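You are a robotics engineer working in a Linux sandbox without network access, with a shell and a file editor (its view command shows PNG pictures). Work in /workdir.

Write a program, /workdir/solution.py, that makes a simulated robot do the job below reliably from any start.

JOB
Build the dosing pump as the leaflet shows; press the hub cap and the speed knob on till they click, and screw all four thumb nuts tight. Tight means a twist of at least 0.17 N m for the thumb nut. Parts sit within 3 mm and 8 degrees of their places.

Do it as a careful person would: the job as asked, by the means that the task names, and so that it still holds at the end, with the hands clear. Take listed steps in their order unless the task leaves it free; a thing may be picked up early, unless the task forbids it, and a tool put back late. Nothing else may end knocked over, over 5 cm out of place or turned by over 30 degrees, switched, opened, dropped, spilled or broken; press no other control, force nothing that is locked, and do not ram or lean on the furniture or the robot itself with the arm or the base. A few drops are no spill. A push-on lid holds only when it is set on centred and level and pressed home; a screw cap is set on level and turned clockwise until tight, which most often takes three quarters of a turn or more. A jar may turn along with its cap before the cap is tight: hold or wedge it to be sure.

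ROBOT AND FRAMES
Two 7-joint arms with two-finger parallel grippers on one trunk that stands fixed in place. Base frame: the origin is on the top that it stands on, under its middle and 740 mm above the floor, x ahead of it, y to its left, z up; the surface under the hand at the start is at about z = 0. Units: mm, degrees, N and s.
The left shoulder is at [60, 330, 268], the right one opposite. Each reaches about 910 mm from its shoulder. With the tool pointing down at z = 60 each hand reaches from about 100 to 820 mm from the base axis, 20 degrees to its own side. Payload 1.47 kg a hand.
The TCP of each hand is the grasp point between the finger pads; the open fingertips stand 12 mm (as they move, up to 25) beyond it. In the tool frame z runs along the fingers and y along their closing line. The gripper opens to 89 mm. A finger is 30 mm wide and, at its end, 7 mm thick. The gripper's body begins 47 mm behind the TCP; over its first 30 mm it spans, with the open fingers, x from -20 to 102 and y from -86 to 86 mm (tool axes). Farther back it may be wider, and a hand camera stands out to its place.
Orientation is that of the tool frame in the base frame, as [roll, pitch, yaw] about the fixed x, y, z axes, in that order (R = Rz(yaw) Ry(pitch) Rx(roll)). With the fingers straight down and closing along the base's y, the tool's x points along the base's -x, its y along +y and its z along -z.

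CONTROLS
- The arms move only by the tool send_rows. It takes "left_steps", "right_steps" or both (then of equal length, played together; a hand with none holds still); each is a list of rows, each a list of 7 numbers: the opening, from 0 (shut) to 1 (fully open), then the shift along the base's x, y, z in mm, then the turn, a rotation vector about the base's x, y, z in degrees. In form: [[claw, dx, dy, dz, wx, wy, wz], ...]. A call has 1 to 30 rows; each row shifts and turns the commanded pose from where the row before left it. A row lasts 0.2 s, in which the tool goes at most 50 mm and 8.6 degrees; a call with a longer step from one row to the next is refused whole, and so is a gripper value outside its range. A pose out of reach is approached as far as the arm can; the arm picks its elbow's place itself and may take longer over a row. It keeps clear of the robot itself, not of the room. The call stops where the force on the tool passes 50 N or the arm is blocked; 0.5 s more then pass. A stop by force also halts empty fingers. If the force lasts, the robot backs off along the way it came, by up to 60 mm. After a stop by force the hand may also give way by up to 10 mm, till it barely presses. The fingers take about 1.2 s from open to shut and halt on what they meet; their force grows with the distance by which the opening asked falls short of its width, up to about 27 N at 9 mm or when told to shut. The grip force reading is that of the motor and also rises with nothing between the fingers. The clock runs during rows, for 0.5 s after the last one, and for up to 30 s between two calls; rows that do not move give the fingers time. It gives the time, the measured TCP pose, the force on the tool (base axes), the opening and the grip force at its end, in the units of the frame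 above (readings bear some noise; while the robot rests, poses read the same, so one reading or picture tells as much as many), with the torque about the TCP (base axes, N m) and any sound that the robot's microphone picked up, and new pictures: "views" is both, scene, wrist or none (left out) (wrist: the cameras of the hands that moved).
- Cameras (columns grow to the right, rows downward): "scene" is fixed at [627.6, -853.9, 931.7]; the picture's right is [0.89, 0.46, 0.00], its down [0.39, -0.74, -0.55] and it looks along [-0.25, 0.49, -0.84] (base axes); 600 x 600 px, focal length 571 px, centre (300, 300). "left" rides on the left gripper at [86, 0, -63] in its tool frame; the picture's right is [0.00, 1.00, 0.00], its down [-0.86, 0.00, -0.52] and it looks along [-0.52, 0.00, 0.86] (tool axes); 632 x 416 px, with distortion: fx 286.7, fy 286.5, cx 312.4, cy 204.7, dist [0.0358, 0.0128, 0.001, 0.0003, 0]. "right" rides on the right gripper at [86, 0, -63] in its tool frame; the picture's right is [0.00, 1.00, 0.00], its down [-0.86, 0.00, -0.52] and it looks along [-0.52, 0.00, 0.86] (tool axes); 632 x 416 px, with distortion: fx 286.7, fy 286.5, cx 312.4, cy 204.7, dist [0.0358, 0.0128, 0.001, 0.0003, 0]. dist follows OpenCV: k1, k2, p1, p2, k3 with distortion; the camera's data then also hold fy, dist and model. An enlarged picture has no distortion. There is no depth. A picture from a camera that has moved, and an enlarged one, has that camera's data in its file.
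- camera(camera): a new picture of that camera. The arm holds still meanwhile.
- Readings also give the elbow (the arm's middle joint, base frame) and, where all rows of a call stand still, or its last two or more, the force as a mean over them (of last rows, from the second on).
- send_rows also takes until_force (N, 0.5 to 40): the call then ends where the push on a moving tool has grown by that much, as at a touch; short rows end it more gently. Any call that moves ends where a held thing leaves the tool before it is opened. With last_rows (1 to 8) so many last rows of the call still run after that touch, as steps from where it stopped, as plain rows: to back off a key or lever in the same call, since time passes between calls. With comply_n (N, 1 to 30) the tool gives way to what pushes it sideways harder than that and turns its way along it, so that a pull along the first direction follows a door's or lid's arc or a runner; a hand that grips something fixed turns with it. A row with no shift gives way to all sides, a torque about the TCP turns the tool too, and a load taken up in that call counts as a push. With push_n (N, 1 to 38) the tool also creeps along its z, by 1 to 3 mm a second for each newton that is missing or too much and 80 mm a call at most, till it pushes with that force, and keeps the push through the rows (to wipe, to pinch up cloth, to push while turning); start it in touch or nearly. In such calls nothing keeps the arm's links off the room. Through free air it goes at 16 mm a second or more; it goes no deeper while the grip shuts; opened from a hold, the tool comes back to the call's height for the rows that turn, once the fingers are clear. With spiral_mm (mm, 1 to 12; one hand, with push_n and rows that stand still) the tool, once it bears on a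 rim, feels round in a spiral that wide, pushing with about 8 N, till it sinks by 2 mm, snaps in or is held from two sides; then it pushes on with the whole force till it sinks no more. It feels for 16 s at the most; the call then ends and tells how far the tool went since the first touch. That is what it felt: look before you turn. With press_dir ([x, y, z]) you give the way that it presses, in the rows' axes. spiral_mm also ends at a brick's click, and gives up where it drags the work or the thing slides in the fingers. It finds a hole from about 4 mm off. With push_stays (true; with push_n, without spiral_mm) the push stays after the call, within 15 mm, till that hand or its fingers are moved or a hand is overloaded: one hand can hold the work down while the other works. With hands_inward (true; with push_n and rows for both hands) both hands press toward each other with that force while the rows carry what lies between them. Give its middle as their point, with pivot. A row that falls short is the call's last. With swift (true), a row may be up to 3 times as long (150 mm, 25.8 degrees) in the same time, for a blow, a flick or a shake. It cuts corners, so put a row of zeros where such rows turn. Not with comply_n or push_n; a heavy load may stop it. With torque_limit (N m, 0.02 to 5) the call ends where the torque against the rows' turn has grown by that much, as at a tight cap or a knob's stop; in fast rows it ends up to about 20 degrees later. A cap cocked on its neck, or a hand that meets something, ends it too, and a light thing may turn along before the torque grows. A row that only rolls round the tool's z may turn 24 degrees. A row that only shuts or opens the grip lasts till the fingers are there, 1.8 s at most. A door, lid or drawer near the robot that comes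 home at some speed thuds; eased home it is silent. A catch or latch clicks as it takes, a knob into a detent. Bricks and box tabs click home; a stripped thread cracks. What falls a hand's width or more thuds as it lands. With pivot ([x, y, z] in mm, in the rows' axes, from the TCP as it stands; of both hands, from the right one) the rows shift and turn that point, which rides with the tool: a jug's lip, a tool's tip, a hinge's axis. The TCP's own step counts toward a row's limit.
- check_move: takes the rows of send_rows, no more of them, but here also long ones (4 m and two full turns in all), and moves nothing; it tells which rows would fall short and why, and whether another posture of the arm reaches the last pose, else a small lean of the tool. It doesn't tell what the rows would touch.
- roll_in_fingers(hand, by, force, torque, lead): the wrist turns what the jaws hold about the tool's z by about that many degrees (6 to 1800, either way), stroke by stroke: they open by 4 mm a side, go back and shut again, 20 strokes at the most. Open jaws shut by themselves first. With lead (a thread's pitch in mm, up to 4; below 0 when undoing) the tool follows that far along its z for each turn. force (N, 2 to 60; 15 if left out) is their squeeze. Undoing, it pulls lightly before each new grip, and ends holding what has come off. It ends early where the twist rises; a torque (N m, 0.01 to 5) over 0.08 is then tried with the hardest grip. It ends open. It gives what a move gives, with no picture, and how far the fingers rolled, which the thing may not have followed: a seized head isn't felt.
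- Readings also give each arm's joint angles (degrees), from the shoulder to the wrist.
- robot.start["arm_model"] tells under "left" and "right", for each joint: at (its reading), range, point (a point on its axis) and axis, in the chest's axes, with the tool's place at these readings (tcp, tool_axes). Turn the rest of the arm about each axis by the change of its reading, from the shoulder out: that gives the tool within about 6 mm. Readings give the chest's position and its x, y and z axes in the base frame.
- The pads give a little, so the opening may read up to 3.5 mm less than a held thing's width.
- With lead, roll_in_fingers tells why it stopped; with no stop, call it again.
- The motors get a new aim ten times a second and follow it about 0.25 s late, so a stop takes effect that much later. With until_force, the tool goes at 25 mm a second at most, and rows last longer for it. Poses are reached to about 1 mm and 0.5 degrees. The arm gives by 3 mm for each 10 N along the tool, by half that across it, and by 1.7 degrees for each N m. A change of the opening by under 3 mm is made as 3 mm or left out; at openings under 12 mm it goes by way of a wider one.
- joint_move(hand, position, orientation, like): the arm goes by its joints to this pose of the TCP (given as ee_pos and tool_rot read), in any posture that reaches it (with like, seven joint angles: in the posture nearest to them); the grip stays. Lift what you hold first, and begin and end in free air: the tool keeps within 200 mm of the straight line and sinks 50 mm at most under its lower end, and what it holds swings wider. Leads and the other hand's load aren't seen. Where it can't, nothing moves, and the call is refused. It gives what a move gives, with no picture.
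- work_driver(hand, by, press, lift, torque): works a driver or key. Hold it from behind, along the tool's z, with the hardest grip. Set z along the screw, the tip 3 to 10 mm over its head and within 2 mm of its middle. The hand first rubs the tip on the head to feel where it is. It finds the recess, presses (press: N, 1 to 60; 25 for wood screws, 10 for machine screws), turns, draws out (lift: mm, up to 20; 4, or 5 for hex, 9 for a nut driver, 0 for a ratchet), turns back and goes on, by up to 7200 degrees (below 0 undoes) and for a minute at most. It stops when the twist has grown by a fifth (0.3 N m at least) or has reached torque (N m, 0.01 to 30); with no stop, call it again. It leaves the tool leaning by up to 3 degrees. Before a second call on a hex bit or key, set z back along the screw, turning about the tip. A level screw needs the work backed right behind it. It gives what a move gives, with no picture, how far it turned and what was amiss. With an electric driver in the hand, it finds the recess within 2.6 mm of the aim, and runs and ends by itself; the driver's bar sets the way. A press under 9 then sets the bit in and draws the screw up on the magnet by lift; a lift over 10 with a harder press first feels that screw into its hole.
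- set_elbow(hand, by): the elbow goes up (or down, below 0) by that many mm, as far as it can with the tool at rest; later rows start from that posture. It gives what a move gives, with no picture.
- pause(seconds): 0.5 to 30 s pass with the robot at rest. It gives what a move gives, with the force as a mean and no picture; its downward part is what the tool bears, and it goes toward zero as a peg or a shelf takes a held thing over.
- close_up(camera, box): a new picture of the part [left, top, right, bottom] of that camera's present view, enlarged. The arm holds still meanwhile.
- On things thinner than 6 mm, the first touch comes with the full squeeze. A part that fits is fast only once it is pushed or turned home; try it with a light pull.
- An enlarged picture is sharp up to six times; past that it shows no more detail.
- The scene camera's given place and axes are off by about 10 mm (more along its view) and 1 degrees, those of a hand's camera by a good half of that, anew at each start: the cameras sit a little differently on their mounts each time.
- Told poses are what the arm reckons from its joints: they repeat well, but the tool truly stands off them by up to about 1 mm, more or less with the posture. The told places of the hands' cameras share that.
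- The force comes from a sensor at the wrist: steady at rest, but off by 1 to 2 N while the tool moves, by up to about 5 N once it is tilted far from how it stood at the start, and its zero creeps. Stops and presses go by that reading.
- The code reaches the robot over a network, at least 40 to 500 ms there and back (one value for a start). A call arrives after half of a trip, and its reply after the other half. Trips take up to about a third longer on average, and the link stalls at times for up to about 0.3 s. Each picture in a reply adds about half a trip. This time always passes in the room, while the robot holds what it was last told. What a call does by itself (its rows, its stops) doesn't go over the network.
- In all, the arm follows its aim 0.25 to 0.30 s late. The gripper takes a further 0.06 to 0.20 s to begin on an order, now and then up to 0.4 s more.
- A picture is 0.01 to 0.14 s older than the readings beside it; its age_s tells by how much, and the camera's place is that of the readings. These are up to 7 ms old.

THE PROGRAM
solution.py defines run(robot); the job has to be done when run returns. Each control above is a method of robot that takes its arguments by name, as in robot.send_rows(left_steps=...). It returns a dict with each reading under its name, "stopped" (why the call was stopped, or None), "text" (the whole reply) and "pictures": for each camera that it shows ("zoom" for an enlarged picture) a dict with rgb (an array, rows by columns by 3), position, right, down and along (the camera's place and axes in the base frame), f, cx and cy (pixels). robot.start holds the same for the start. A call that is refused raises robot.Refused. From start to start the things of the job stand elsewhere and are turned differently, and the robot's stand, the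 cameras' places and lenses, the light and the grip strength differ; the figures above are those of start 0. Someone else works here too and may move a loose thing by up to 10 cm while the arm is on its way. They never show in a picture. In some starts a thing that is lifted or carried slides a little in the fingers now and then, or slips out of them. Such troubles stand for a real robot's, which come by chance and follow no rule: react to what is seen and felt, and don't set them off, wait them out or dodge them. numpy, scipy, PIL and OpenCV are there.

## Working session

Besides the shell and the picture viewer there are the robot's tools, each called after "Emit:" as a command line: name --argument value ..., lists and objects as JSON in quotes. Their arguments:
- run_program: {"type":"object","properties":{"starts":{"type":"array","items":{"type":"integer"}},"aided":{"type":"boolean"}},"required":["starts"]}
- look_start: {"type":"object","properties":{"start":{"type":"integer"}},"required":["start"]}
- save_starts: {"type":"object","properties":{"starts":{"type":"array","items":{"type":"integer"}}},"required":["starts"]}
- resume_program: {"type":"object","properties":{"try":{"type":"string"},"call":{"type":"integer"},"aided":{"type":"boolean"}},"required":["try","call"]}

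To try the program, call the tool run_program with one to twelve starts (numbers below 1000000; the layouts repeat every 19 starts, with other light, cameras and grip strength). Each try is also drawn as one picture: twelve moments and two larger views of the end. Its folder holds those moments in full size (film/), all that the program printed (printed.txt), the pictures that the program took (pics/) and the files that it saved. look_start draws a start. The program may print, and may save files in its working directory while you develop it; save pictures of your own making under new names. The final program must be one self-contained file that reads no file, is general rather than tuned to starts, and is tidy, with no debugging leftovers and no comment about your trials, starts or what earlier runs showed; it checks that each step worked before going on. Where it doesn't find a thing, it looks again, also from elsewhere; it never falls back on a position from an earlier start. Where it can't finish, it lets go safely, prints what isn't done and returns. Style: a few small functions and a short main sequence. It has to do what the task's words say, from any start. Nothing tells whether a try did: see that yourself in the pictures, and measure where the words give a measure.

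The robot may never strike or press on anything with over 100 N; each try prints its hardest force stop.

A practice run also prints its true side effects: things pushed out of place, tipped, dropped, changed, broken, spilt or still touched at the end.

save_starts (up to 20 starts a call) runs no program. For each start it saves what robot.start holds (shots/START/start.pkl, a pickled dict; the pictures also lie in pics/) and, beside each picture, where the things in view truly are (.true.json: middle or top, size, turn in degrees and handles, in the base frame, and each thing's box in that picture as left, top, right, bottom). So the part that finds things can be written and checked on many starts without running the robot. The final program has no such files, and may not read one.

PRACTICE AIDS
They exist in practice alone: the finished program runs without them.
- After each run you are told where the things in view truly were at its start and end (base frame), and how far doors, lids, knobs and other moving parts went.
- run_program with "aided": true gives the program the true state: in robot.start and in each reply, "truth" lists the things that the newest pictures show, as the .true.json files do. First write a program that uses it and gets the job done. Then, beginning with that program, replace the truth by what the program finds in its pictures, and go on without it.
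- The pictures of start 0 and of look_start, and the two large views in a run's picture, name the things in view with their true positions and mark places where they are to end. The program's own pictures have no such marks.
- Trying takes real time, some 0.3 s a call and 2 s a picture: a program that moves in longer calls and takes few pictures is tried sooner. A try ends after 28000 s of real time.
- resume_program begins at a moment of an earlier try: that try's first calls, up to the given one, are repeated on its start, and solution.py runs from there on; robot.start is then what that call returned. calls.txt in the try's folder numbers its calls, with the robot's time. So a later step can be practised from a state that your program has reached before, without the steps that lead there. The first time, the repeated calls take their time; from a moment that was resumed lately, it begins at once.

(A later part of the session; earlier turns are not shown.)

```bash
cd /workdir && cat src/i_handle.py
```

```text
# ---------------------------------------------------------------- picking up and putting down

APPROACH = 60
STATIONS = [apply(TABLE, (along, back, 0)) for along in range(600, 841, 40) for back in range(-160, 161, 40)]


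def trouble_of(obstacles, pose, width, least=.5):
    """How awkward and how tight a pose of the hand is."""
    gap = clearance(obstacles, pose, hand_boxes(width))
    return strain(pose) + (6 / (gap + 1 - least) if gap > least else np.inf)


def first_in_reach(bench, plans):
    """Of (cost, tool poses, plan) entries, the cheapest plan to whose poses there is a way, or None."""
    known, doubts = {}, lambda pose: sum(norm(move_between(pose, miss)) < 20 for miss in bench.misses)
    for _, poses, plan in cheapest((cost + 4 * doubts(poses[0]), poses, plan) for cost, poses, plan in plans):
        for pose in poses:
            key = pose.tobytes()
            if key not in known and len(known) < 20:
                known[key] = bench.route(backed(pose, APPROACH), pose)
            if not known.get(key):
                break
        else:
            return plan
    return None


def direct_plan(bench, thing, seat):
    """How to take a fairly upright thing straight to its seat: a grip, and its turns at both ends. Or None."""
    obstacles, plans = bench.obstacles(thing), []
    for grip in thing.kind.grips if lean(thing.pose) < 25 else ():
        ends = []
        for place, least in ((thing.pose, .5), (raised(seat, 1.5), -1)):
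            poses = [(place @ at(yaw=turn) @ grip.pose, turn) for turn in thing.kind.turns]
            ends.append(cheapest((trouble_of(obstacles, pose, grip.width, least), pose, turn) for pose, turn in poses)[:6])
        for (pick_cost, pick, spin), (put_cost, put, turn) in itertools.product(*ends):
            plans.append((grip.cost + pick_cost + put_cost, (pick, put), (grip, spin, turn)))
    return first_in_reach(bench, plans)


def closing_yaws(thing):
    """The yaws of the tool at which the fingers meet two opposite sides of a thing, or nearly; with their costs."""
    if thing.kind.round and abs(thing.pose[2, 2]) > .95:
        return [(yaw, 0) for yaw in ROUND]
    along = thing.pose[:, 2] if thing.kind.round else min(thing.pose[:3, :3].T, key=lambda axis: abs(axis[2]))
    return [(heading(along) + yaw + skew, abs(skew) / 2) for yaw in range(0, 360, 90) for skew in (0, -20, 20)]


def squared(thing, yaw):
    """The pose of a thing once the closing fingers have turned it flat against their pads."""
    closing = thing.pose[:3, :3].T @ polar(1, yaw + 90)
    sides = [X, Y, Z] if not thing.kind.round else [unit(closing * (1, 1, 0)), Z]
    side = max(sides, key=lambda axis: abs(axis @ closing))
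    turn = np.degrees(np.arcsin(np.cross(side * np.sign(side @ closing), closing)))
    return thing.pose @ frame(thing.shape.middle, turn) @ frame(-thing.shape.middle)


def loose_grips(thing, yaw, tilt, tipping):
    """Firm grips at this yaw and tilt whose fingertips stay off the table, also once the hand has tipped further."""
    gripped = squared(thing, yaw)
    corners = apply(at(yaw=-yaw) @ thing.pose, thing.shape.corners)
    points = apply(at(yaw=-yaw) @ gripped, thing.shape.points)
    middle, width, reach = ball(corners)[0], np.ptp(corners[:, 1]), finger_reach(np.ptp(points[:, 1]))
    contacts = [points[abs(points[:, 1] - side) < .7] for side in (points[:, 1].min(), points[:, 1].max())]
    for sideways in range(-14, 15, 2) if width < 70 else ():
        tips, room = tool_pose(middle, 0, tilt) @ at(x=sideways), []
        for turned, margin in ((frame(), min(1.5, np.ptp(corners[:, 2]) / 8)), (frame(turn=tipping * Y), 0)):
            lowest = apply(turned @ tips, [(-15, 0, 0), (15, 0, 0)])[:, 2].min()
            room.append((lowest - apply(turned, corners)[:, 2].min() - margin) / -(turned @ tips)[2, 2])
        under = [apply(inv(tips), side) for side in contacts]
        for depth in min(*room, 8) - np.arange(0, 7, 2):
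            bites = [np.sort(np.minimum(15 - abs(side[:, 0]), depth - side[:, 2])) for side in under]
            bite = min(side[int(.85 * len(side))] for side in bites)
            if bite > 2:
                pose = at(yaw=yaw) @ tips @ at(z=depth - reach)
                cost = 20 / bite + abs(sideways) * .05 + abs(tilt) * .01
                yield Grip(inv(thing.pose) @ pose, width, cost, tipping, inv(pose) @ gripped)


def tippings(thing, yaw):
    """The tilts about the fingers' closing line that may bring a thing toward upright, with their costs."""
    across, aside, up = at(yaw=-yaw)[:3, :3] @ thing.pose[:3, 2]
    needed = -np.degrees(np.arctan2(across, up))
    if lean(thing.pose) < 8:
        return [(0, 0)]
    if lean(thing.pose) > 150:
        return [(0, 12), (-90, 0), (90, 3)]
    return [(0, 12)] + [(np.clip(needed, -90, 90), 0 if needed > 0 else 3)] * int(abs(aside) < .3)


def righting_plan(bench, thing):
    """A grip in which a thing can be moved to a free place and, if it can be, tipped toward upright. Or None."""
    obstacles, best = bench.obstacles(thing), {}
    obstacles = obstacles[norm((obstacles - thing.middle)[:, :2], axis=1) < 400]
    for yaw, skew_cost in closing_yaws(thing):
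        for (tipping, tipping_cost), tilt in itertools.product(tippings(thing, yaw), (-33, -22, -12, 0, 12, 25, 38, 57, 68)):
            for grip in loose_grips(thing, yaw, tilt, tipping) if -34 < tilt + tipping < 69 else ():
                pick, cost = thing.pose @ grip.pose, skew_cost + tipping_cost + grip.cost
                least = best.get((yaw, tilt), [40])[0]
                if cost + strain(pick) < least and (cost := cost + trouble_of(obstacles, pick, grip.width)) < least:
                    best[yaw, tilt] = cost, [pick], grip
    return first_in_reach(bench, best.values())


def close_in(bench, thing, grip):
    """Brings the open fingers before a loose thing and looks at it once more; gives its pose."""
    ready = backed(thing.pose @ grip.pose, APPROACH)
    hidden = bench.sight(ready, thing.middle, thing) < .6
    bench.hand.grip(grip.width + 2 * GAP)
    if hidden:
        bench.face(thing.middle, 100 + thing.shape.radius)
    else:
        bench.travel([ready])
    fit = locate(thing.shape, [thing.pose], bench.look(thing.shape, thing.pose, 10, thing), 6, SLIDE)
    if hidden:
        bench.travel([ready])
    bench.loose.remove(thing)
    bench.last_seen = thing.middle
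    if fit.spread < .38:
        raise Trouble(f'the {thing.kind.name} is not where it was')
    return fit.pose


def take(bench, thing, grip):
    """Grips a loose thing and lifts it."""
    hand = bench.hand
    bench.misses.append(thing.pose @ grip.pose)
    goal = close_in(bench, thing, grip) @ grip.pose
    hand.follow([backed(goal, 30)])
    if hand.feel(goal, 5, 6) > 2.5:
        raise Trouble(f'something is in the way of the {thing.kind.name}')
    hand.grip(0)
    if not .65 * grip.width < hand.width < grip.width + 3:
        raise Trouble(f'the {thing.kind.name} was not gripped')
    bench.misses.pop()
    hold = inv(grip.pose) if grip.hold is None else grip.hold
    bench.held, bench.hold = thing, frame((inv(hand.pose) @ goal)[:3, 3] * (1, 0, 1)) @ hold
    bench.rest = at() if grip.hold is None else hand.pose @ frame(turn=grip.tipping * Y) @ hold
    hand.lift(APPROACH)


def see_hold(bench):
    """Measures how the held thing sits in the fingers, where it may have slid or swung; tells if it was seen."""
    hand, thing = bench.hand, bench.held
    view = bench.look(thing.shape, hand.pose @ bench.hold, 12, thing)
    leeway = np.diag([1.5, .7, .7, 1, 2, 2]) @ np.kron(np.eye(2), hand.pose[:3, :3].T)
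    fit = refine(thing.shape, hand.pose @ bench.hold, [view], leeway)
    if fit.share < .6:
        pads = at(z=finger_reach(hand.width) - 6)
        slips = itertools.product(range(-6, 7, 3), range(-3, 10, 3), range(-16, 17, 8))
        guesses = [hand.pose @ pads @ frame((x, 0, z), swung * Y) @ inv(pads) @ bench.hold for x, z, swung in slips]
        slipped = max((refine(thing.shape, guess, [view], leeway) for guess in guesses), key=lambda fit: fit.merit)
        fit = slipped if slipped.share > fit.share + .08 else fit
    if fit.share > .4:
        bench.hold = inv(hand.pose) @ fit.pose
    return fit.share > .4


def let_go(bench):
    """Opens the fingers a little and lifts them clear."""
    hand = bench.hand
    bench.last_seen = apply(hand.pose @ bench.hold, bench.held.shape.middle)
    bench.held = None
    hand.grip(hand.width + 2 * GAP)
    hand.lift(APPROACH)


def put_down(bench):
    """Sets the held thing on a free part of the table."""
    hand, shape, obstacles, plans = bench.hand, bench.held.shape, bench.obstacles(), []
    rooms = [(min(norm((obstacles - place)[:, :2], axis=1).min() - shape.radius, 75), place) for place in STATIONS]
    for room, place in sorted(rooms, key=lambda entry: -entry[0])[:16]:
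        for roll in range(105, 256, 15):
            yaw = heading(place - BASE) + roll + 90 - heading((bench.rest @ inv(bench.hold))[:, 1])
            rest = shape.rested(at(yaw=yaw) @ bench.rest, place + bench.level * Z)
            pose = rest @ inv(bench.hold)
            cost = trouble_of(obstacles, raised(pose, 3), hand.width) + abs(norm(place - BASE) - 480) / 60 - room / 10
            plans.append((cost, [pose], (pose, rest)))
    pose, rest = first_in_reach(bench, plans) or (None, None)
    if pose is None:
        raise OutOfReach('there is no free place')
    bench.travel([raised(pose, APPROACH), backed(pose, APPROACH)])
    see_hold(bench)
    if clearance(obstacles, raised(rest @ inv(bench.hold), 3), hand_boxes(hand.width)) > 0:
        pose = rest @ inv(bench.hold)
    pose = raised(pose, bench.level - shape.foot(pose @ bench.hold))
    hand.follow([raised(pose, 14)], 25)
    hand.sink(pose[2, 3] - 3, 1.5, 3)
    let_go(bench)


def rearrange(bench, things):
    """Moves one of these tipped or hemmed-in things to a free place, or else a neighbour that is in the way."""
    gaps = {other: min(norm(other.middle - thing.middle) for thing in things) - other.shape.radius for other in bench.loose}
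    for thing in sorted((other for other in bench.loose if gaps[other] < 70), key=lambda other: (other not in things, gaps[other])):
        grip = righting_plan(bench, thing)
        if grip:
            take(bench, thing, grip)
            put_down(bench)
            return find(bench, thing.kind, bench.last_seen)
    raise OutOfReach(f'the {things[0].kind.name} cannot be gripped where it lies')


def fetch(bench, kind, seat):
    """Gets a part into the fingers in a grip that suits its seat; gives its turn on the seat."""
    for _ in range(8):
        while bench.lacks(kind):
            find(bench, kind, bench.last_seen)
        things = [thing for thing in bench.loose if thing.kind is kind]
        for thing in things:
            plan = direct_plan(bench, thing, seat)
            if plan:
                grip, spin, turn = plan
                thing.pose = thing.pose @ at(yaw=spin)
                take(bench, thing, grip)
                return turn
        rearrange(bench, things)
    raise Trouble(f'the {kind.name} could not be stood upright')


def free_hand(bench):
    """Lifts the fingers clear, and sets down what they still hold."""
    hand = bench.hand
    hand.stay(2)
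    if bench.held and hand.width < 3:
        bench.held, bench.last_seen = None, hand.pose[:3, 3]
    if not bench.held and hand.claw == 0:
        hand.grip(hand.width + 2 * GAP)
    if hand.pose[2, 3] < 220:
        hand.lift(min(APPROACH + 25, 230 - hand.pose[2, 3]))
    hand.unwind()
    if bench.held:
        put_down(bench)
```

```bash
cd /workdir && cat src/j_build.py src/h_find.py
```

```text
# ---------------------------------------------------------------- building the pump

@dataclass(eq=False)
class Step:
    kind: Kind
    guide: Shape  # what the part goes onto or into
    seat: np.ndarray  # where the part ends
    entry: float  # how far above its seat it meets the guide
    on: 'Step' = None  # the step whose part carries the guide and the seat; None for the motor
    fasten: object = None
    proud: float = 0  # how far above its seat it rests until it is fastened


def follow_pump(bench):
    """Checks from above where the pump stands; if it isn't there, looks for it from farther off."""
    motor, leeway = bench.pump[None], [2, 2, .7, 0, 0, 1]
    fit = locate(LANDMARKS, [motor.pose], bench.look(LANDMARKS, motor.pose, 10, motor), 5, leeway)
    if fit.share > .35:
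        return bench.shift_pump(fit.pose)
    bench.face(apply(motor.pose, LANDMARKS.middle), 260)
    fit = locate(LANDMARKS, [motor.pose @ at(yaw=yaw) for yaw in range(-30, 31, 3)], bench.hand.look(), 110, leeway)
    if fit.spread > .35:
        bench.shift_pump(fit.pose)
    raise Trouble('the pump is not where it was')


def aim(bench, step, turn):
    """Holds the part over its seat and measures both; gives the tool's pose for the seated part."""
    base, seat = bench.pump[step.on], bench.seat(step) @ at(yaw=turn)
    bench.travel([raised(seat, max(step.entry + 45, STUD_TOP + 10 - seat[2, 3])) @ inv(bench.hold)])
    follow_pump(bench)
    guide = refine(step.guide, base.pose, [bench.look(step.guide, base.pose, 8, base)], [1, 1, .2, 0, 0, 1])
    seen = see_hold(bench)
    goal = guide.pose @ step.seat @ at(yaw=turn) @ inv(bench.hold)
    if not seen or clearance(bench.obstacles(), raised(goal, 2.5), hand_boxes(bench.hand.width)) < -2:
        raise Trouble(f'the {step.kind.name} has shifted in the fingers')
    return goal


def insert(bench, step, turn):
    """Lowers the held part along its guide, feeling for the way in if it lands on a chamfer or a rim."""
    hand = bench.hand
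    for attempt in range(3):
        goal = aim(bench, step, turn)
        entry, bottom = goal[2, 3] + step.entry, goal[2, 3] + step.proud
        hand.follow([raised(goal, step.entry + 4)], 15)
        if hand.sink(entry - 4, 1, 6) < 1.5:
            hand.sink(bottom - 3, 2, 6)
        if not hand.ease_in(bottom + 2, 5) and attempt and hand.pose[2, 3] > entry - 1:
            hand.stay(3, push_n=8, spiral_mm=2.5)
        if hand.width < 3:
            raise Trouble(f'the {step.kind.name} has slipped out')
        if hand.pose[2, 3] < entry - 1 and hand.ease_in(bottom + 2, 8):
            return
        hand.lift(entry + 20 - hand.pose[2, 3])
    raise Trouble(f'the {step.kind.name} does not go in')


def check_seat(bench, step, seat):
    """Looks whether the part sits at this pose, from other sides if need be, and notes it; tells whether it does."""
    shape, bench.views = step.kind.shape, []
    for roll in (120, 240, None):
        bench.views.append(bench.look(shape, seat, 14, bench.pump.get(step)))
        fit = refine(shape, seat, bench.views[-1:], [.7, .7, 1.5, 1, 1, 2], 2.5)
        if fit.share > .45 and norm((fit.pose - seat)[:3, 3]) < 2.8 and norm(turn_between(seat, fit.pose)) < 7:
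            bench.pump[step] = Thing(shape, fit.pose, step.kind)
            return True
        if roll:
            with suppress(OutOfReach):
                bench.face(apply(seat, shape.middle), 60 + shape.radius, roll)
    return False


def note_if_stuck(bench, step, seat):
    """Notes a part as loose if the latest pictures show it caught or cocked over its seat."""
    shape, leans = step.kind.shape, [0 * Z] + [polar(tilt, angle) for tilt in (8, 18) for angle in range(0, 360, 45)]
    guesses = [nudged(seat, height * Z, turn) for height in np.arange(0, step.entry + 5, 4) for turn in leans]
    poses = search(shape, guesses, bench.views[-1], 10)[:20]
    fit = max((refine(shape, pose, bench.views, TUMBLE) for pose in poses), key=lambda fit: fit.merit)
    if fit.spread > .44:
        note(bench, step.kind, fit.pose)


def place(bench, step):
    turn = fetch(bench, step.kind, raised(bench.seat(step), step.proud))
    bench.hand.heard = ''
    insert(bench, step, turn)
    let_go(bench)
    seat = bench.seat(step) @ at(z=step.proud, yaw=turn)
    if not check_seat(bench, step, seat):
        note_if_stuck(bench, step, seat)
        raise Trouble(f'the {step.kind.name} is not in its place')


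def hover(bench, thing, height, width):
    """Brings the fingers over a mounted part; gives the pose with their tips this high above its foot."""
    hand, obstacles = bench.hand, bench.obstacles(thing)
    poses = [tool_pose(thing.pose[:3, 3] + (height + finger_reach(width)) * Z, yaw) for yaw in ROUND]
    pose = first_in_reach(bench, [(trouble_of(obstacles, pose, width), [pose], pose) for pose in poses])
    if pose is None:
        raise OutOfReach(f'the {thing.kind.name} is out of reach')
    hand.grip(width and width + 2 * GAP)
    bench.travel([raised(pose, 30)])
    follow_pump(bench)
    return nudged(pose, (thing.pose - pose)[:3, 3] * (1, 1, 0))


def press(bench, step):
    """Presses a part home with the shut fingertips, harder each time, until it clicks."""
    hand, thing = bench.hand, bench.pump[step]
    top = hover(bench, thing, thing.shape.corners[:, 2].max(), 0)
    hand.follow([raised(top, 4)], 15)
    for force in (14, 21, 28, 35):
        hand.sink(top[2, 3] - 20, 1, force)
        if 'snap' in hand.heard or 'click' in hand.heard:
            hand.lift(APPROACH)
            return
    raise Trouble(f'the {step.kind.name} does not click')


def screw(bench, step):
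    """Runs a thumb nut down its stud until the wrist feels it tight."""
    hand, nut = bench.hand, bench.pump[step]
    turns = (nut.pose - bench.seat(step))[2, 3] / PITCH + 3
    if hand.feel(hover(bench, nut, 6, 25), 5, 6) > 2.5:
        raise Trouble('something is in the way of the thumb nut')
    tight = hand.roll(turns, TIGHT)
    hand.lift(APPROACH)
    nut.pose = nudged(nut.pose, (bench.seat(step) - nut.pose)[2, 3] * Z)
    seated = check_seat(bench, step, nut.pose)
    hand.unwind()
    if not (tight and seated):
        raise Trouble('the thumb nut does not come tight')


def persist(task, bench, step):
    """Does a task; after a mishap it frees the hand and starts the task over."""
    for attempt in range(6):
        try:
            if attempt:
                free_hand(bench)
            if attempt == 3:
                bench.loose = []
                overview(bench)
                find_parts(bench)
            return task(bench, step)
        except Trouble as trouble:
            if attempt == 5 or isinstance(trouble, Lost):
                raise
            print(f'Trying again, since {trouble}.')


def leaflet_steps():
    drive = Step(DRIVE_DISC, SHAFT, at(z=DECK + 4), 46)
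    pins = [Step(ROLLER_PIN, DRIVE, at(x, y, 3), 6, drive) for x, y in PIN_PLACES]
    housing = Step(TRACK_HOUSING, LANDMARKS, at(z=DECK), 76)
    return [Step(THRUST_WASHER, SHAFT, at(z=DECK), 50), drive, *pins,
            *(Step(YELLOW_ROLLER, PIN, at(z=6), 30, pin) for pin in pins),
            Step(KEEPER_DISC, SHAFT, at(z=95), 17),
            Step(HUB_CAP, SHAFT, at(z=103), 9, fasten=press, proud=1),
            housing,
            Step(INLET, HOUSING, at(-SLOT_X, -57, 26), 30, housing),
            Step(OUTLET, HOUSING, at(SLOT_X, -57, 26), 30, housing),
            Step(PUMP_COVER, LANDMARKS, at(z=118), 20),
            *(Step(THUMB_NUT, Shape([stud(*STUDS[i])]), at(*STUDS[i], 123), 15, fasten=screw, proud=6.3) for i in (0, 2, 1, 3)),
            Step(SPEED_KNOB, DIAL, at(DIAL_X, 0, 63), 13, fasten=press, proud=1)]


STEPS = leaflet_steps()


def mount(bench, step):
    persist(place, bench, step)
    if step.fasten:
        persist(step.fasten, bench, step)


def give_up(bench):
    """Empties the hand, at a free place if there is a way to one, or else gently on what is below it."""
    with suppress(Trouble):
        free_hand(bench)
    bench.hand.unwind()
    if bench.held and not steep(bench.hand.pose):
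        with suppress(Trouble):
            bench.hand.sink(bench.level, 4, 4)
            let_go(bench)


def run(robot):
    bench, remaining = Bench(robot), list(STEPS)
    try:
        park_left_arm(robot)
        take_stock(bench)
        while remaining:
            mount(bench, remaining[0])
            remaining.pop(0)
        print('The pump is built.')
    except Trouble as trouble:
        print(f'Stopped, since {trouble}. Not done:', ', '.join(step.kind.name for step in remaining))
        give_up(bench)
    bench.hand.unwind()


# ---------------------------------------------------------------- taking stock

OVERVIEW = [(-22, 640, 380, 180, 25), (-5, 640, 380, 180, 25), (-20, 430, 430, 180, 25), (10, 400, 430, 180, 20),
            (45, 380, 400, 180, 20), (70, 400, 380, 180, 20), (80, 250, 380, 165, 10)]
SLIDE, TUMBLE = [2, 2, 0, 0, 0, 3], [2, 2, 2, 8, 8, 8]  # leeways of things that rest on a known level, or lean


def overview(bench, veer=0):
    """Pictures of the whole table; the camera's places are given by their bearing, radius and height."""
    hand, bench.views = bench.hand, []
    for bearing, radius, z, roll, tilt in OVERVIEW:
        pose = tool_pose(BASE + polar(radius, bearing, z), bearing + roll + veer, tilt)
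        with suppress(OutOfReach):
            bench.travel([pose @ frame(-hand.camera[:3, 3])])
            bench.views.append(hand.look())


def white_balance(views):
    grid = level_grid(OVERVIEW_MIDDLE, OVERVIEW_HALF, 20)
    grey = np.median(np.vstack([view.sample(grid, 2)[on_table(grid) & view.inside(grid)] for view in views]), axis=0)
    return grey.mean() / grey


def calibrate(bench):
    """Finds how the camera sits on the hand, and where the motor stands, from several sides of the motor."""
    hand, motor, views = bench.hand, bench.pump[None], []
    for roll, tilt in ((90, 0), (120, 40), (180, -20), (240, 20), (300, 0)):
        bench.face(apply(motor.pose, LANDMARKS.middle), 170, roll, tilt)
        views.append(bench.look(LANDMARKS, motor.pose, 25, motor))
    marks = LANDMARKS.points[::len(LANDMARKS.points) // 30]
    for reach, heights in ((25, range(-12, 13, 3)), (8, (-3, 0, 3)), (3, (0,))):
        guesses = [raised(motor.pose, height) for height in heights]
        fits = [locate(LANDMARKS, guesses, view, reach, [2, 2, 3, .7, .7, 1]) for view in views]
        seen = [unit(apply(inv(view.pose) @ fit.pose, marks)) for view, fit in zip(views, fits)]

        def misfit(guess):
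            mount, points = frame(guess[:3], guess[3:6]), apply(at(*guess[6:]), marks)
            errors = [(unit(apply(inv(told_pose(view.picture) @ mount), points)) - rays) * 250 * fit.share
                      for view, rays, fit in zip(views, seen, fits)]
            return np.r_[np.ravel(errors), guess[:6] * (.1, .1, .1, 1, 1, 1), guess[8] * .3]

        guess = least_squares(misfit, [0] * 6 + [*motor.pose[:3, 3], heading(motor.pose[:, 0])], loss='soft_l1', f_scale=.3).x
        hand.mount, motor.pose, bench.level = frame(guess[:3], guess[3:6]), at(*guess[6:]), guess[8]
        views, bench.views = ([view.remounted(hand.mount) for view in group] for group in (views, bench.views))
    if np.median([fit.share for fit in fits]) < .55:
        raise Trouble('the motor was not recognised')


def survey(bench, veer):
    """Finds the leaflet, the motor and the two boards on which parts are laid out."""
    bench.room, bench.boards, bench.loose, bench.pump = bench.room[:3], [], [], {}
    overview(bench, veer)
    bench.balance = white_balance(bench.views)
    bench.room.append(Thing(LEAFLET, find_leaflet(bench.views)))
    bench.pump[None] = Thing(MOTOR, find_large(MOTOR, DECK, 0, bench.views, bench.screens()))
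    calibrate(bench)
    find(bench, TRACK_HOUSING)
    for board in (TRAY, MAT):
        bench.boards.append(Thing(board, find_large(board, BOARD, bench.level, bench.views, bench.screens(), 180)))


def spots(bench, kind):
    """Places where the latest wide pictures suggest that a thing of this kind has its foot."""
    views, level, known = bench.views, bench.level, bench.screens(*bench.boards)
    if kind.face:
        for foot in (kind.stand, 0, BOARD):
            yield find_large(kind.shape, kind.face, level + foot, views, known, 360 // len(kind.turns))[:3, 3]
        return
    tray, motor = bench.boards[0].pose, bench.pump[None]
    for pose in sorted((tray, tray @ at(yaw=180)), key=lambda pose: -pose[:, 1] @ TABLE[:, 1]):
        places = [apply(pose, (x, y, kind.stand)) for x, y in kind.tray_places]
        yield from (place for place in places if any(view.inside(place) for view in views))
    for foot, known in ((level, known), (level + DECK, [*bench.screens(motor), (LANDMARKS, motor.pose)])):
        found = painted_spots(views, known, foot + 12, kind.paint, bench.balance) if kind.paint != () else []
        for spot in found + outlined_spots(views, known, foot + 10):
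            if abs(bench.ground(spot) - foot) < 20:
                yield np.append(spot[:2], bench.ground(spot))


def has_paint(bench, view, kind, pose):
    """Whether the view shows the kind's colour where it would be at this pose."""
    if kind.face or kind.paint is None:
        return True
    body = view.uncovered([(kind.shape, pose)], 0) < view.uncovered([], 0)
    colours = (view.picture['rgb'][body] * bench.balance)[None]
    return painted(colours, kind.paint).mean() > .4 if kind.paint else painted(colours, (-181, 181)).mean() < .3


def recognise(bench, view, kind, spot):
    """The best fit of this kind near the spot, in any way in which it can rest or lean there."""
    shape, tilt = kind.shape, 10 if kind.face else 22
    levels = {round(bench.ground(spot + polar(.8 * shape.radius, angle)), 1) for angle in range(0, 360, 90)}
    if kind.stand and max(levels) > bench.level + 1:
        levels.add(bench.level + kind.stand)
    feet = [np.append(spot[:2], level) for level in levels]
    resting = [[shape.rested(attitude, foot) for attitude in kind.attitudes()] for foot in feet]
    best = max((locate(shape, guesses, view, 22, SLIDE) for guesses in resting), key=lambda fit: fit.merit)
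    for foot, guesses in zip(feet, resting):
        if best.spread < .6:
            leaning = [shape.rested(nudged(pose, turn=polar(tilt, angle)), foot)
                       for pose in search(shape, guesses, view, 22)[:14] for angle in range(0, 360, 45)]
            other = locate(shape, leaning, view, 22, TUMBLE, 16)
            best = other if other.merit > 1.05 * best.merit else best
    return best


def note(bench, kind, pose):
    """Adds a loose thing to those that are known."""
    if kind.two_way and lean(pose) > 90:
        pose = pose @ frame(2 * kind.shape.middle * Z, 180 * X)
    bench.loose.append(Thing(kind.shape, pose, kind))
    return bench.loose[-1]


def examine(bench, kind, spot):
    """Looks closely at a spot, in doubt from two sides; notes and gives a thing of this kind or of a like one."""
    middle, radius = spot + kind.shape.middle[2] * Z, kind.shape.radius
    rivals, views, guesses = [other for other in KINDS if other is kind or kind.paint and other.paint == kind.paint], [], []
    for roll, tilt in ((180, 0), (110, 20)):
        bench.face(middle, 100 + radius, roll, tilt)
        views.append(bench.hand.look(middle, radius + 22, bench.screens(*bench.boards)))
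        guesses += [(recognise(bench, views[-1], rival, spot).pose, rival) for rival in rivals]
        fits = [(refine(rival.shape, pose, views, SLIDE if abs(pose[2, :3]).max() > .99999 else TUMBLE), rival)
                for pose, rival in guesses]
        fit, kind = max(fits, key=lambda pair: pair[0].merit)
        if fit.spread < .38 and not kind.paint or not has_paint(bench, views[0], kind, fit.pose):
            return None
        if fit.spread > .6:
            break
    return note(bench, kind, fit.pose) if fit.spread > .44 else None


def leads(bench, kind, near):
    """Spots worth a close look: around a place if one is given, then on the whole table from new sides."""
    if near is not None:
        yield np.append(near[:2], bench.ground(near))
        bench.views = []
        for roll in (150, 210):
            with suppress(OutOfReach):
                bench.face(np.append(near[:2], bench.ground(near)), 240, roll, 20)
                bench.views.append(bench.hand.look())
    for veer in (15, -15, None):
        if bench.views:
            yield from spots(bench, kind)
        if veer:
            overview(bench, veer)


def find(bench, kind, near=None):
    """Finds one more loose thing of a kind."""
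    for spot in leads(bench, kind, near):
        if all(norm((thing.middle - spot)[:2]) > 20 for thing in bench.loose):
            with suppress(OutOfReach):
                thing = examine(bench, kind, spot)
                if thing and thing.kind is kind:
                    return
    raise Lost(f'the {kind.name} was not found')


def find_parts(bench):
    """Notes where all loose parts lie; one that doesn't show is looked for again when its turn comes."""
    for kind in KINDS:
        with suppress(Lost):
            while bench.lacks(kind):
                find(bench, kind)


def take_stock(bench):
    bench.hand.lift(max(380 - bench.hand.pose[2, 3], 0))
    for veer in (0, 15, -15):
        try:
            survey(bench, veer)
            return find_parts(bench)
        except Trouble as trouble:
            print(f'Looking again, since {trouble}.')
            bench.hand.unwind()
    raise Trouble('the table could not be made out')
```

```bash
cd /workdir && cat src/b_vision.py src/c_models.py src/d_survey.py
```

```text
# ---------------------------------------------------------------- seeing

def told_pose(picture):
    pose = frame(picture['position'])
    axes = np.column_stack([picture['right'], picture['down'], picture['along']])
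    pose[:3, :3] = Rotation.from_matrix(axes).as_matrix()
    return pose


class View:
    """A picture from a camera at a pose. Screens are the (shape, pose) pairs that hide things in it."""

    def __init__(self, picture, pose, screens=()):
        self.picture, self.pose, self.screens, self.blurred = picture, pose, list(screens), {}
        self.eye = pose[:3, 3]
        self.size = np.array(picture['rgb'].shape[1::-1])
        self.focal, self.centre = picture['f'], np.array([picture['cx'], picture['cy']])

    def remounted(self, mount):
        return View(self.picture, told_pose(self.picture) @ mount, self.screens)

    def stretch(self, flat):
        k1, k2 = self.picture.get('dist', (0, 0))[:2]
        square = np.minimum((flat ** 2).sum(-1, keepdims=True), 3)
        return 1 + k1 * square + k2 * square ** 2

    def project(self, points):
        local = apply(inv(self.pose), points)
        flat = local[..., :2] / np.maximum(local[..., 2:], 1e-3)
        return flat * self.stretch(flat) * self.focal + self.centre

    def rays(self, pixels):
        flat = bent = (np.asarray(pixels, float) - self.centre) / self.focal
        for _ in range(6):
            flat = bent / self.stretch(flat)
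        return unit(flat @ self.pose[:3, :2].T + self.pose[:3, 2])

    def drop(self, rays, z):
        """Where rays from the eye meet the level z."""
        return self.eye + rays * (z - self.eye[2]) / np.minimum(rays[..., 2:], -1e-3)

    def pixel(self, point):
        """The size of a pixel at that point."""
        return max((point - self.eye) @ self.pose[:3, 2], 1) / self.focal

    def inside(self, points):
        pixels = self.project(points)
        return ((pixels > 3) & (pixels < self.size - 3)).all(-1)

    def shows(self, points):
        seen = self.inside(points)
        for shape, pose in self.screens:
            seen[seen] = ~shape.hides(pose, points[seen], self.eye)
        return seen

    def uncovered(self, things, margin):
        """A mask of the picture without what these (shape, pose) pairs cover, grown by a margin in pixels."""
        mask = np.ones(self.size[::-1], np.uint8)
        for shape, pose in things:
            for skin in shape.skins:
                points = apply(pose, skin)
                local = apply(inv(self.pose), points)
                points = points[norm(local[:, :2], axis=1) < 4 * local[:, 2]]
                if len(points) > 2:
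                    cv2.fillConvexPoly(mask, cv2.convexHull(self.project(points).astype(np.int32)), 0)
        return cv2.erode(mask, np.ones((2 * margin + 1,) * 2, np.uint8), borderValue=0)

    def sample(self, grid, step):
        """The colours at a two-dimensional grid of points, smoothed to suit their spacing."""
        blur = round(max(.7, .6 * step / self.pixel(grid.reshape(-1, 3).mean(0))) * 3) / 3
        if blur not in self.blurred:
            self.blurred[blur] = cv2.GaussianBlur(self.picture['rgb'].astype(np.float32), (0, 0), blur)
        pixels = (self.project(grid) - .5).astype(np.float32)
        return cv2.remap(self.blurred[blur], pixels, None, cv2.INTER_LINEAR, borderMode=cv2.BORDER_REPLICATE)


def level_grid(centre, half, step):
    """Points on the level of the centre; x runs along the rows, y down the columns."""
    count = int(half / step)
    y, x = np.mgrid[-count:count + 1, -count:count + 1] * step
    return np.dstack([x, y, 0 * x]) + centre


def edge_field(colours):
    """For each pixel the edge's doubled direction, with a length that levels off at 1."""
    dx, dy = (cv2.Sobel(colours, cv2.CV_32F, *order, scale=1 / 8) for order in ((1, 0), (0, 1)))
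    size = np.sqrt((dx * dx + dy * dy).sum(2, keepdims=True))
    return np.dstack([(dy * dy - dx * dx).sum(2), -2 * (dx * dy).sum(2)]) / (size * (size + 8) + 1e-6)


def correlate(edges, cells, directions, lengths, count):
    """Slides an outline, given in cells from its middle, over an edge field; gives the best score and shift."""
    angles = 2 * np.arctan2(directions[:, 1], directions[:, 0])
    cells = np.clip(cells.round().astype(int) + count, 0, 2 * count)
    template = np.zeros((2 * count + 1, 2 * count + 1, 2), np.float32)
    np.add.at(template, (cells[:, 1], cells[:, 0]), np.c_[np.cos(angles), np.sin(angles)] * lengths[:, None])
    scores = cv2.matchTemplate(edges, template, cv2.TM_CCORR) / np.sqrt(lengths.sum() + 1)
    _, score, _, cell = cv2.minMaxLoc(scores)
    return score, np.append(np.array(cell) - len(scores) // 2, 0)


def search(shape, guesses, view, reach):
    """Slides each guessed pose sideways over the picture; gives the slid poses, the best match first."""
    centre = apply(guesses[0], shape.middle)
    step = max(view.pixel(centre), (min(shape.radius, 30) + reach) / 130)
    half = 1.4 * shape.radius
    edges = edge_field(view.sample(level_grid(centre, half + reach, step), step))
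    matches = []
    for guess in guesses:
        points, directions, lengths = shape.outline(guess, view)
        flat, ahead = (view.drop(p - view.eye, centre[2]) - centre for p in (points, points + directions))
        score, shift = correlate(edges, flat[:, :2] / step, ahead - flat, lengths, int(half / step))
        matches.append((score, nudged(guess, shift * step)))
    return [pose for _, pose in sorted(matches, key=lambda match: -match[0])]


def edges_across(view, points, normals, reach):
    """The offsets and strengths of the picture's edges along a short line through each point."""
    step = max(view.pixel(points.mean(0)), reach / 10)
    count = int(np.ceil(reach / step)) + 3
    offsets = np.arange(-count, count + 1) * step
    colours = view.sample(points[:, None] + offsets[:, None] * normals[:, None], step)
    slope = norm(colours[:, 2:] - colours[:, :-2], axis=2) / 2
    before, here, after = slope[:, :-2], slope[:, 1:-1], slope[:, 2:]
    peak = (here >= before) & (here > after)
    fine = np.where(peak, (after - before) / (2 * (2 * here - before - after) + 1e-6), 0)
    return offsets[2:-2] + fine * step, peak * here ** 2 / (here ** 2 + 16), step


@dataclass
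class Fit:
    pose: np.ndarray
    share: float = 0  # how much of the expected outline was found
    spread: float = 0  # the same, with all directions in the picture counting alike
    length: float = 0  # how long that outline is

    @property
    def merit(self):
        return self.spread * self.length ** .25


def refine(shape, pose, views, leeway, reach=1.5):
    """Fits the pose to the edges. Leeway holds the likely shifts and turns as rows of six numbers."""
    leeway = np.diag(leeway) if np.ndim(leeway) == 1 else np.array(leeway)
    total = np.zeros(len(leeway))
    for span in (reach, reach / 2, .5, .3):
        middle, pieces = apply(pose, shape.middle), []
        for view in views:
            points, directions, lengths = shape.outline(pose, view)
            if len(points) > 5:
                normals = unit(np.cross(directions, points - view.eye))
                rates = np.c_[normals, np.radians(np.cross(points - middle, normals))] @ leeway.T
                edges = edges_across(view, points, normals, 2 * span)
                pieces.append((rates, unit(normals @ view.pose[:3, :2]), lengths, *edges))
        if not pieces:
            return Fit(pose)
        change = np.zeros(len(leeway))
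        for _ in range(6):
            matrix, pull, found, expected = np.eye(len(leeway)), -total, 0, 0
            for rates, across, lengths, offsets, strengths, step in pieces:
                width = max(span / 2, .7 * step)
                near = strengths * np.exp(-.5 * ((offsets - (rates @ change)[:, None]) / width) ** 2)
                aim = (near * offsets).sum(1) / (near.sum(1) + 1e-9)
                weights = near.max(1) * lengths
                found, expected = found + across.T * weights @ across, expected + across.T * lengths @ across
                matrix = matrix + rates.T * weights @ rates / width ** 2 / 8
                pull = pull + rates.T @ (aim * weights) / width ** 2 / 8
            change = np.linalg.solve(matrix, pull)
        total += change
        move = change @ leeway
        pose = frame(middle + move[:3], move[3:]) @ frame(-middle) @ pose
    spread = np.sqrt(abs(det(found)) / det(expected + 2 * np.eye(2)))
    return Fit(pose, found.trace() / expected.trace(), spread, expected.trace())


def locate(shape, guesses, view, reach, leeway, tries=6):
    """The best fit that any of the guessed poses leads to."""
    fits = [refine(shape, pose, [view], leeway) for pose in search(shape, guesses, view, reach)[:tries]]
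    return max(fits, key=lambda fit: fit.merit)


# ---------------------------------------------------------------- the pump; a part's origin is at its foot

DECK, SHAFT_TOP, STUD_TOP, DIAL_TOP = 62, 112, 138, 76  # heights on the motor, whose origin is under the shaft
DIAL_X, SLOT_X, BOARD = 94, 17.85, 12
PITCH, TIGHT = 1, .24  # of a thumb nut: mm a turn, and N m with a margin over the 0.17 asked for
STUDS = [(40, 40), (-40, 40), (-40, -40), (40, -40)]
PIN_PLACES = [tuple(polar(21, angle)[:2]) for angle in (90, 210, 330)]


def stud(x=0, y=0):
    return lathe((3, 120), (3, STUD_TOP - 1), (2, STUD_TOP), x=x, y=y)


def disc(height, bore, through):
    top, foot = ([triangle(4.6, 7.05, z)] + [circle(bore, z, x, y) for x, y in PIN_PLACES] for z in (height, 0))
    return Shape([lathe((28.9, 0), (28.9, height))], top, foot if through else foot[:1])


def plate(height):
    return np.vstack([rounded_square(49.9, 6, z) for z in (0, height)])


def stud_holes(z):
    return [circle(3.65, z, x, y) for x, y in STUDS]


def slot_rim(x):
    half = [(4.85, -50), (4.85, -46.1), (7.85, -46.1), (7.85, -39.6), (4.85, -39.6), (4.85, -31)]
    return np.array([(x + dx, y, 56) for dx, y in half + [(-dx, y) for dx, y in half[::-1]]])


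def barb(*profile):
    return apply(frame((0, 0, 12.2), 90 * X), lathe(*profile))


TICKS = [apply(at(DIAL_X, 0, DECK, angle), rectangle((17.85, 22.15), (-.5, .5), 0)) for angle in range(-30, 211, 30)]
MARKS = [rectangle((x - 8.1, x + 8.1), (-58.6, -51.4), DECK) for x in (-18, 18)]
DIAL_SHAFT = lathe((3, DECK), (3, DIAL_TOP - 1), (2, DIAL_TOP), x=DIAL_X)
DRIVE_SHAFT = np.vstack([triangle(4, 6.7, DECK), triangle(4, 6.7, SHAFT_TOP - .4), triangle(3.65, 6.5, SHAFT_TOP)])
MOTOR = Shape([box((-63.5, 123.5), (-61, 61), (0, DECK)), DRIVE_SHAFT, DIAL_SHAFT]
              + [lathe((3, DECK), (3, STUD_TOP), x=x, y=y) for x, y in STUDS], TICKS + MARKS, spacing=2)
LANDMARKS = Shape([stud(x, y) for x, y in STUDS] + [DIAL_SHAFT], TICKS + MARKS)
DIAL = Shape([DIAL_SHAFT], TICKS)
SHAFT = Shape([DRIVE_SHAFT])
STUD = Shape([stud()])
WASHER = Shape([lathe((14.45, 0), (15.05, .6), (15.05, 3.4), (14.45, 4))], [circle(7.75, 4)], [circle(7.75, 0)])
DRIVE, KEEPER = disc(9, 4.45, False), disc(7, 4.75, True)
PIN = Shape([lathe((2.8, 0), (4, 1.2), (4, 34.8), (2.8, 36))])
ROLLER = Shape([lathe((8.4, 0), (9, .6), (9, 19.4), (8.4, 20))], [circle(5, 20)], [circle(5, 0)])
CAP = Shape([lathe((10.5, 0), (11, .5), (11, 12), (10, 13))], [], [circle(7.3, 0)])
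HOUSING = Shape([plate(56)], [circle(33.5, 56), slot_rim(-SLOT_X), slot_rim(SLOT_X)] + stud_holes(56),
                [circle(33.5, 0)] + stud_holes(0), spacing=2)
FITTING = Shape([box((-8.8, 8.8), (-5.6, 5.6), (.3, 28.9)), box((-4, 4), (5.6, 11.7), (0, 29)),
                 box((-6.8, 6.8), (11.7, 16.4), (.3, 28.9)), barb((3.3, 5.6), (3.3, 10.8)),
                 barb((4.3, 10.8), (3.3, 15.7)), barb((4.3, 15.7), (2.9, 21.8))])
COVER = Shape([plate(5), lathe((11, 5), (11, 18.8), (9.7, 20))], stud_holes(5), spacing=2)
NUT = Shape([lathe((12.5, 5.5), (12.5, 15.25), (11.9, 16)), lathe((6, 0), (6, 5.5))], [circle(4, 16)], [circle(4, 0)])
KNOB = Shape([lathe((14, 0), (14, 16.5), (12.5, 18))], [], [circle(3.6, 0)])
TRAY = Shape([box((-115, 115), (-105, 105), (0, BOARD))], spacing=4)
MAT = Shape([box((-90, 90), (-120, 120), (0, BOARD))], spacing=4)
LEAFLET = Shape([np.vstack([rectangle((-212, 212), (0, 160), 0), rectangle((-212, 212), (150, 160), 260)])], spacing=8)


# ---------------------------------------------------------------- the robot and its room

BASE = np.array([60., -330., 0.])  # the right arm's foot
TABLE = at(yaw=-45)  # x runs along the table's front edge, y toward the wall
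TRUNK = Shape([lathe((52, 0), (52, 95)), box((-120, 73), (-30, 30), (90, 112)), lathe((25, 100), (25, 700))], spacing=6)
ARM_FOOT = Shape([lathe((65, 0), (65, 12)), lathe((48, 12), (48, 170)), box((-100, 0), (-30, 30), (0, 80))], spacing=6)
WALL = Shape([box((0, 1100), (520, 540), (0, 700))], spacing=20)


def on_table(points):
    along, back, _ = np.moveaxis(apply(inv(TABLE), points), -1, 0)
    return (abs(along - 520) < 540) & (abs(back - 95) < 335) & (norm((points - BASE)[..., :2], axis=-1) < 860)


def finger_reach(width):
    """How far the fingertips stand beyond the TCP at this opening."""
    return np.sqrt(55 ** 2 - (width / 2 - 9) ** 2) - 29.9


@lru_cache
def fingers(width):
    """The fingers and their links in the tool's frame, a little oversize."""
    tip, inner = finger_reach(width) + 1.5, width / 2 - .7
    one = [np.vstack([rectangle((-17, 17), (inner, inner + thick), tip - back) for back, thick in ((0, 9), (46, 20))]),
           np.vstack([rectangle((-20, 20), (inner, inner + thick), tip - back) for back, thick in ((38, 40), (90, 60))])]
    return Shape(one + [solid * (1, -1, 1) for solid in one], spacing=8)


# ---------------------------------------------------------------- finding things in the overview pictures

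OVERVIEW_MIDDLE, OVERVIEW_HALF = np.array([350., -335., 0.]), 620


def raised_points(views):
    """Printed features that two views share and that lie above the table."""
    sift, features, points = cv2.SIFT_create(1200, contrastThreshold=.025), [], []
    for view in views:
        grey = cv2.cvtColor(view.picture['rgb'], cv2.COLOR_RGB2GRAY)
        keys, looks = sift.detectAndCompute(grey, view.uncovered(view.screens, 6))
        if keys:
            features.append((view.eye, view.rays([key.pt for key in keys]), unit(looks)))
    for (eye, rays, looks), (other_eye, other_rays, other_looks) in itertools.combinations(features, 2):
        baseline = other_eye - eye
        likeness = looks @ other_looks.T * (abs(unit(np.cross(rays, baseline)) @ other_rays.T) < .015)
        partners = likeness.argmax(1)
        normals = np.cross(rays, other_rays[partners])
        depths = (np.cross(baseline, other_rays[partners]) * normals).sum(1) / ((normals ** 2).sum(1) + 1e-9)
        sure = (likeness.max(1) > .85) & (likeness.argmax(0)[partners] == np.arange(len(rays))) & (depths > 120)
        points += [point for point in (eye + rays * depths[:, None])[sure] if 15 < point[2] < 265]
    points = np.reshape(points, (-1, 3))
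    return points[np.unique((points / (20, 20, 200)).round(), axis=0, return_index=True)[1]]


def find_leaflet(views):
    """The leaflet's pose: the leaning plane that holds the most raised features."""
    points, planes = raised_points(views), []
    for yaw in range(-90, 1):
        along, back, up = apply(at(yaw=-yaw), points).T
        feet = back - up * np.tan(np.radians(30))
        planes += [(along[abs(feet - foot) < 4], yaw, foot) for foot in feet]
    along, yaw, foot = max(planes, key=lambda plane: len(plane[0]), default=((), 0, 0))
    if len(along) < 10:
        raise Trouble('the leaflet was not found')
    guesses = [at(yaw=yaw) @ at(np.median(along) + shift, foot) for shift in range(-140, 141, 10)]
    return max((refine(LEAFLET, guess, views, [6, 3, 0, 0, 0, 1], 5) for guess in guesses),
               key=lambda fit: fit.share * fit.length).pose


def mosaic(views, known, z, step, measure):
    """A measure of the colours in all views, laid onto the level z, without what the known things cover."""
    grid = level_grid(OVERVIEW_MIDDLE + z * Z, OVERVIEW_HALF, step)
    total, weights = 0, 1e-4
    for view in views:
        pixels = view.project(grid).astype(np.float32)
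        free = cv2.remap(view.uncovered(view.screens + known, 3), pixels, None, cv2.INTER_NEAREST)
        weight = (free * unit(view.eye - grid)[..., 2] ** 12)[..., None]
        total, weights = total + weight * np.atleast_3d(measure(view.sample(grid, step))), weights + weight
    return (total / weights * on_table(grid)[..., None]).astype(np.float32), grid


def find_large(shape, z, foot, views, known, period=360):
    """The likeliest pose of a large thing, by the edges of its face at the height z over its foot."""
    step = shape.radius / 40
    edges, _ = mosaic(views, known, foot + z, step, edge_field)
    face = shape.sharp & (abs(shape.points[:, 2] - z) < .1)
    matches = []
    for yaw in np.arange(0, period, 3):
        pose = at(yaw=yaw) @ frame(-shape.middle * (1, 1, 0))
        spans = apply(at(yaw=yaw), shape.spans[face])
        score, shift = correlate(edges, apply(pose, shape.points[face])[:, :2] / step, spans, norm(spans, axis=1), 40)
        matches.append((score, nudged(pose, OVERVIEW_MIDDLE + shift * step + foot * Z)))
    return refine(shape, max(matches, key=lambda match: match[0])[1], views, [4, 4, 0, 0, 0, 3], 4).pose


def peaks(score, grid, least, count):
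    """The grid's points with the highest scores, at least 22 mm apart."""
    spots = []
    while score.max() > least and len(spots) < count:
        spots.append(grid.reshape(-1, 3)[score.argmax()])
        score = score * (norm(grid - spots[-1], axis=2) > 22)
    return spots


def painted(colours, paint):
    """1 where white-balanced colours have this paint: a range of hues, or None for something small and dark."""
    hue, saturation, value = cv2.split(cv2.cvtColor(colours.astype(np.float32), cv2.COLOR_RGB2HSV))
    if paint is None:
        surround = cv2.morphologyEx(value, cv2.MORPH_CLOSE, np.ones((31, 31)))
        return ((value < .5 * surround) & (saturation < .35)).astype(np.float32)
    return ((abs(wrap(hue - np.mean(paint))) < np.ptp(paint) / 2) & (saturation > .33) & (value > 25)).astype(np.float32)


def painted_spots(views, known, z, paint, balance):
    share, grid = mosaic(views, known, z, 2, lambda colours: painted(colours * balance, paint))
    return peaks(cv2.GaussianBlur(share, (0, 0), 3), grid, .15, 12)


def outlined_spots(views, known, z):
    """Places with closed outlines that belong to nothing known, the clearest first."""
    edges, grid = mosaic(views, known, z, 1.3, edge_field)
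    edges *= np.maximum(1 - .3 / (norm(edges, axis=2, keepdims=True) + 1e-6), 0)
    all_edges, straight = (cv2.GaussianBlur(part, (0, 0), 6) for part in (norm(edges, axis=2), edges))
    return peaks(all_edges - norm(straight, axis=2), grid, .005, 20)
```

```bash
cd /workdir && cat w/full.py w/mk.py w/sub.py w/lg.sh w/t_97.py; ls w; ls runs | tail -30; nproc
```

```text
import sys
quick='quick' in sys.argv
open('/workdir/solution.py','w').write(f'''import sys; sys.path.insert(0,'/workdir/w')
from dev import *
def run(robot):
    robot=setup(robot)
    if {quick}:
        for st in P.STEPS:
            if st.fasten is P.screw: st.fasten=None
    m=P.mount; t=P.take_stock
    def mount(b,st):
        i=P.STEPS.index(st); log('=== STEP',i,st.kind.name); m(b,st); checkpoint(b,i+1)
    def stock(b): t(b); checkpoint(b,'stock')
    P.mount=mount; P.take_stock=stock
    guarded(lambda:P.run(robot))
''')
import sys
src,first,last=sys.argv[1:4]
open('/workdir/solution.py','w').write(f'''import sys; sys.path.insert(0,'/workdir/w')
from dev import *
def run(robot):
    robot=setup(robot)
    def main():
        b,S.calls,S.n=load('/workdir/runs/{src}/cp_{first if first!="0" else "stock"}.pkl'); b.hand.aim=getattr(b.hand,'aim',b.hand.pose); b.hand.read(robot.start)
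        for i,st in list(enumerate(P.STEPS))[{first}:{last}]:
            log('=== STEP',i,st.kind.name); P.mount(b,st); checkpoint(b,i+1)
    guarded(main)
''')
import subprocess; print(subprocess.run(f'grep "CHECKPOINT {first if first!="0" else "stock"} " /workdir/runs/{src}/log.txt',shell=True,capture_output=True,text=True).stdout)
def path(f): return '/workdir/'+(f if '/' in f else f'src/{f}.py')
def sub(f,a,b):
    f=path(f); s=open(f).read(); assert s.count(a)>=1,(f,a); open(f,'w').write(s.replace(a,b,1))
def between(f,a,b,new):
    f=path(f); s=open(f).read(); i=s.index(a); j=s.index(b,i+1) if b else len(s); open(f,'w').write(s[:i]+new+s[j:])
#!/bin/bash
# usage: lg.sh run from-pattern to-pattern
awk "/$2/{f=1} f{print} f&&/$3/{if(n++>=${4:-0})exit}" runs/$1/log.txt | sed "s/np.float64//g; s/{'hand': 'right', 'position'.*}//; s/send_rows //; s/'until_force'/uf/; s/ T \[[^]]*\]//; s/no clear posture.*//; s/ \+[0-9]*r\]/]/" | cut -c1-${W:-190}
import sys,time; sys.path.insert(0,'/workdir/w')
from dev import *
b,_,_=load('/workdir/runs/032_start97/cp_9.pkl')
def show(bench,plans):
    for c,poses,g in sorted(plans,key=lambda e:e[0])[:20]: print('     ',round(c,1),ts(poses[0]))
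P.first_in_reach=show
t=[x for x in b.loose if x.kind is P.HUB_CAP][0]; print(ps(t.pose)); P.righting_plan(b,t)
__pycache__
build.py
cal0.py
cal11.pkl
cal12.pkl
cal18.pkl
dev.py
draw.py
e1.py
e2.py
e3.py
first58.npy
first62.npy
first67.npy
first75.npy
fit9.py
fk.py
full.py
geo.py
ik.py
large0.pkl
large1.pkl
large10.pkl
large11.pkl
large12.pkl
large13.pkl
large14.pkl
large15.pkl
large16.pkl
large17.pkl
large18.pkl
large2.pkl
large3.pkl
large4.pkl
large5.pkl
large6.pkl
large7.pkl
large8.pkl
large9.pkl
layouts.pkl
leaf.py
leaf0.png
leaf1.png
leaf2.png
leaf2.py
lg.sh
lib.py
list.py
m1.png
m2.png
m3.png
meas.py
meas2.py
merge.py
mk.py
mont.py
nuts.py
o1.txt
o2.txt
pump.py
pump_028.py
pump_031.py
sc0.png
sc12.png
sc18.png
sc6.png
show9.py
src_025
src_028
sub.py
surv.py
t_62.py
t_97.py
t_gap.py
t_grip.py
t_lean.py
t_near.py
t_paint.py
t_plan.py
t_rec.py
t_route.py
t_share.py
t_spot.py
t_surv.py
tune.py
tune2.py
x_full.py
x_steep.py
030_start58
030_start62
030_start67
030_start75
031_start58
031_start62
031_start77
031_start81
031_start86
031_start94
032_start101
032_start102
032_start103
032_start104
032_start105
032_start106
032_start107
032_start110
032_start95
032_start97
032_start98
032_start99
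033_start58
033_start62
033_start67
033_start75
034_start58
034_start62
034_start67
034_start75
2
```

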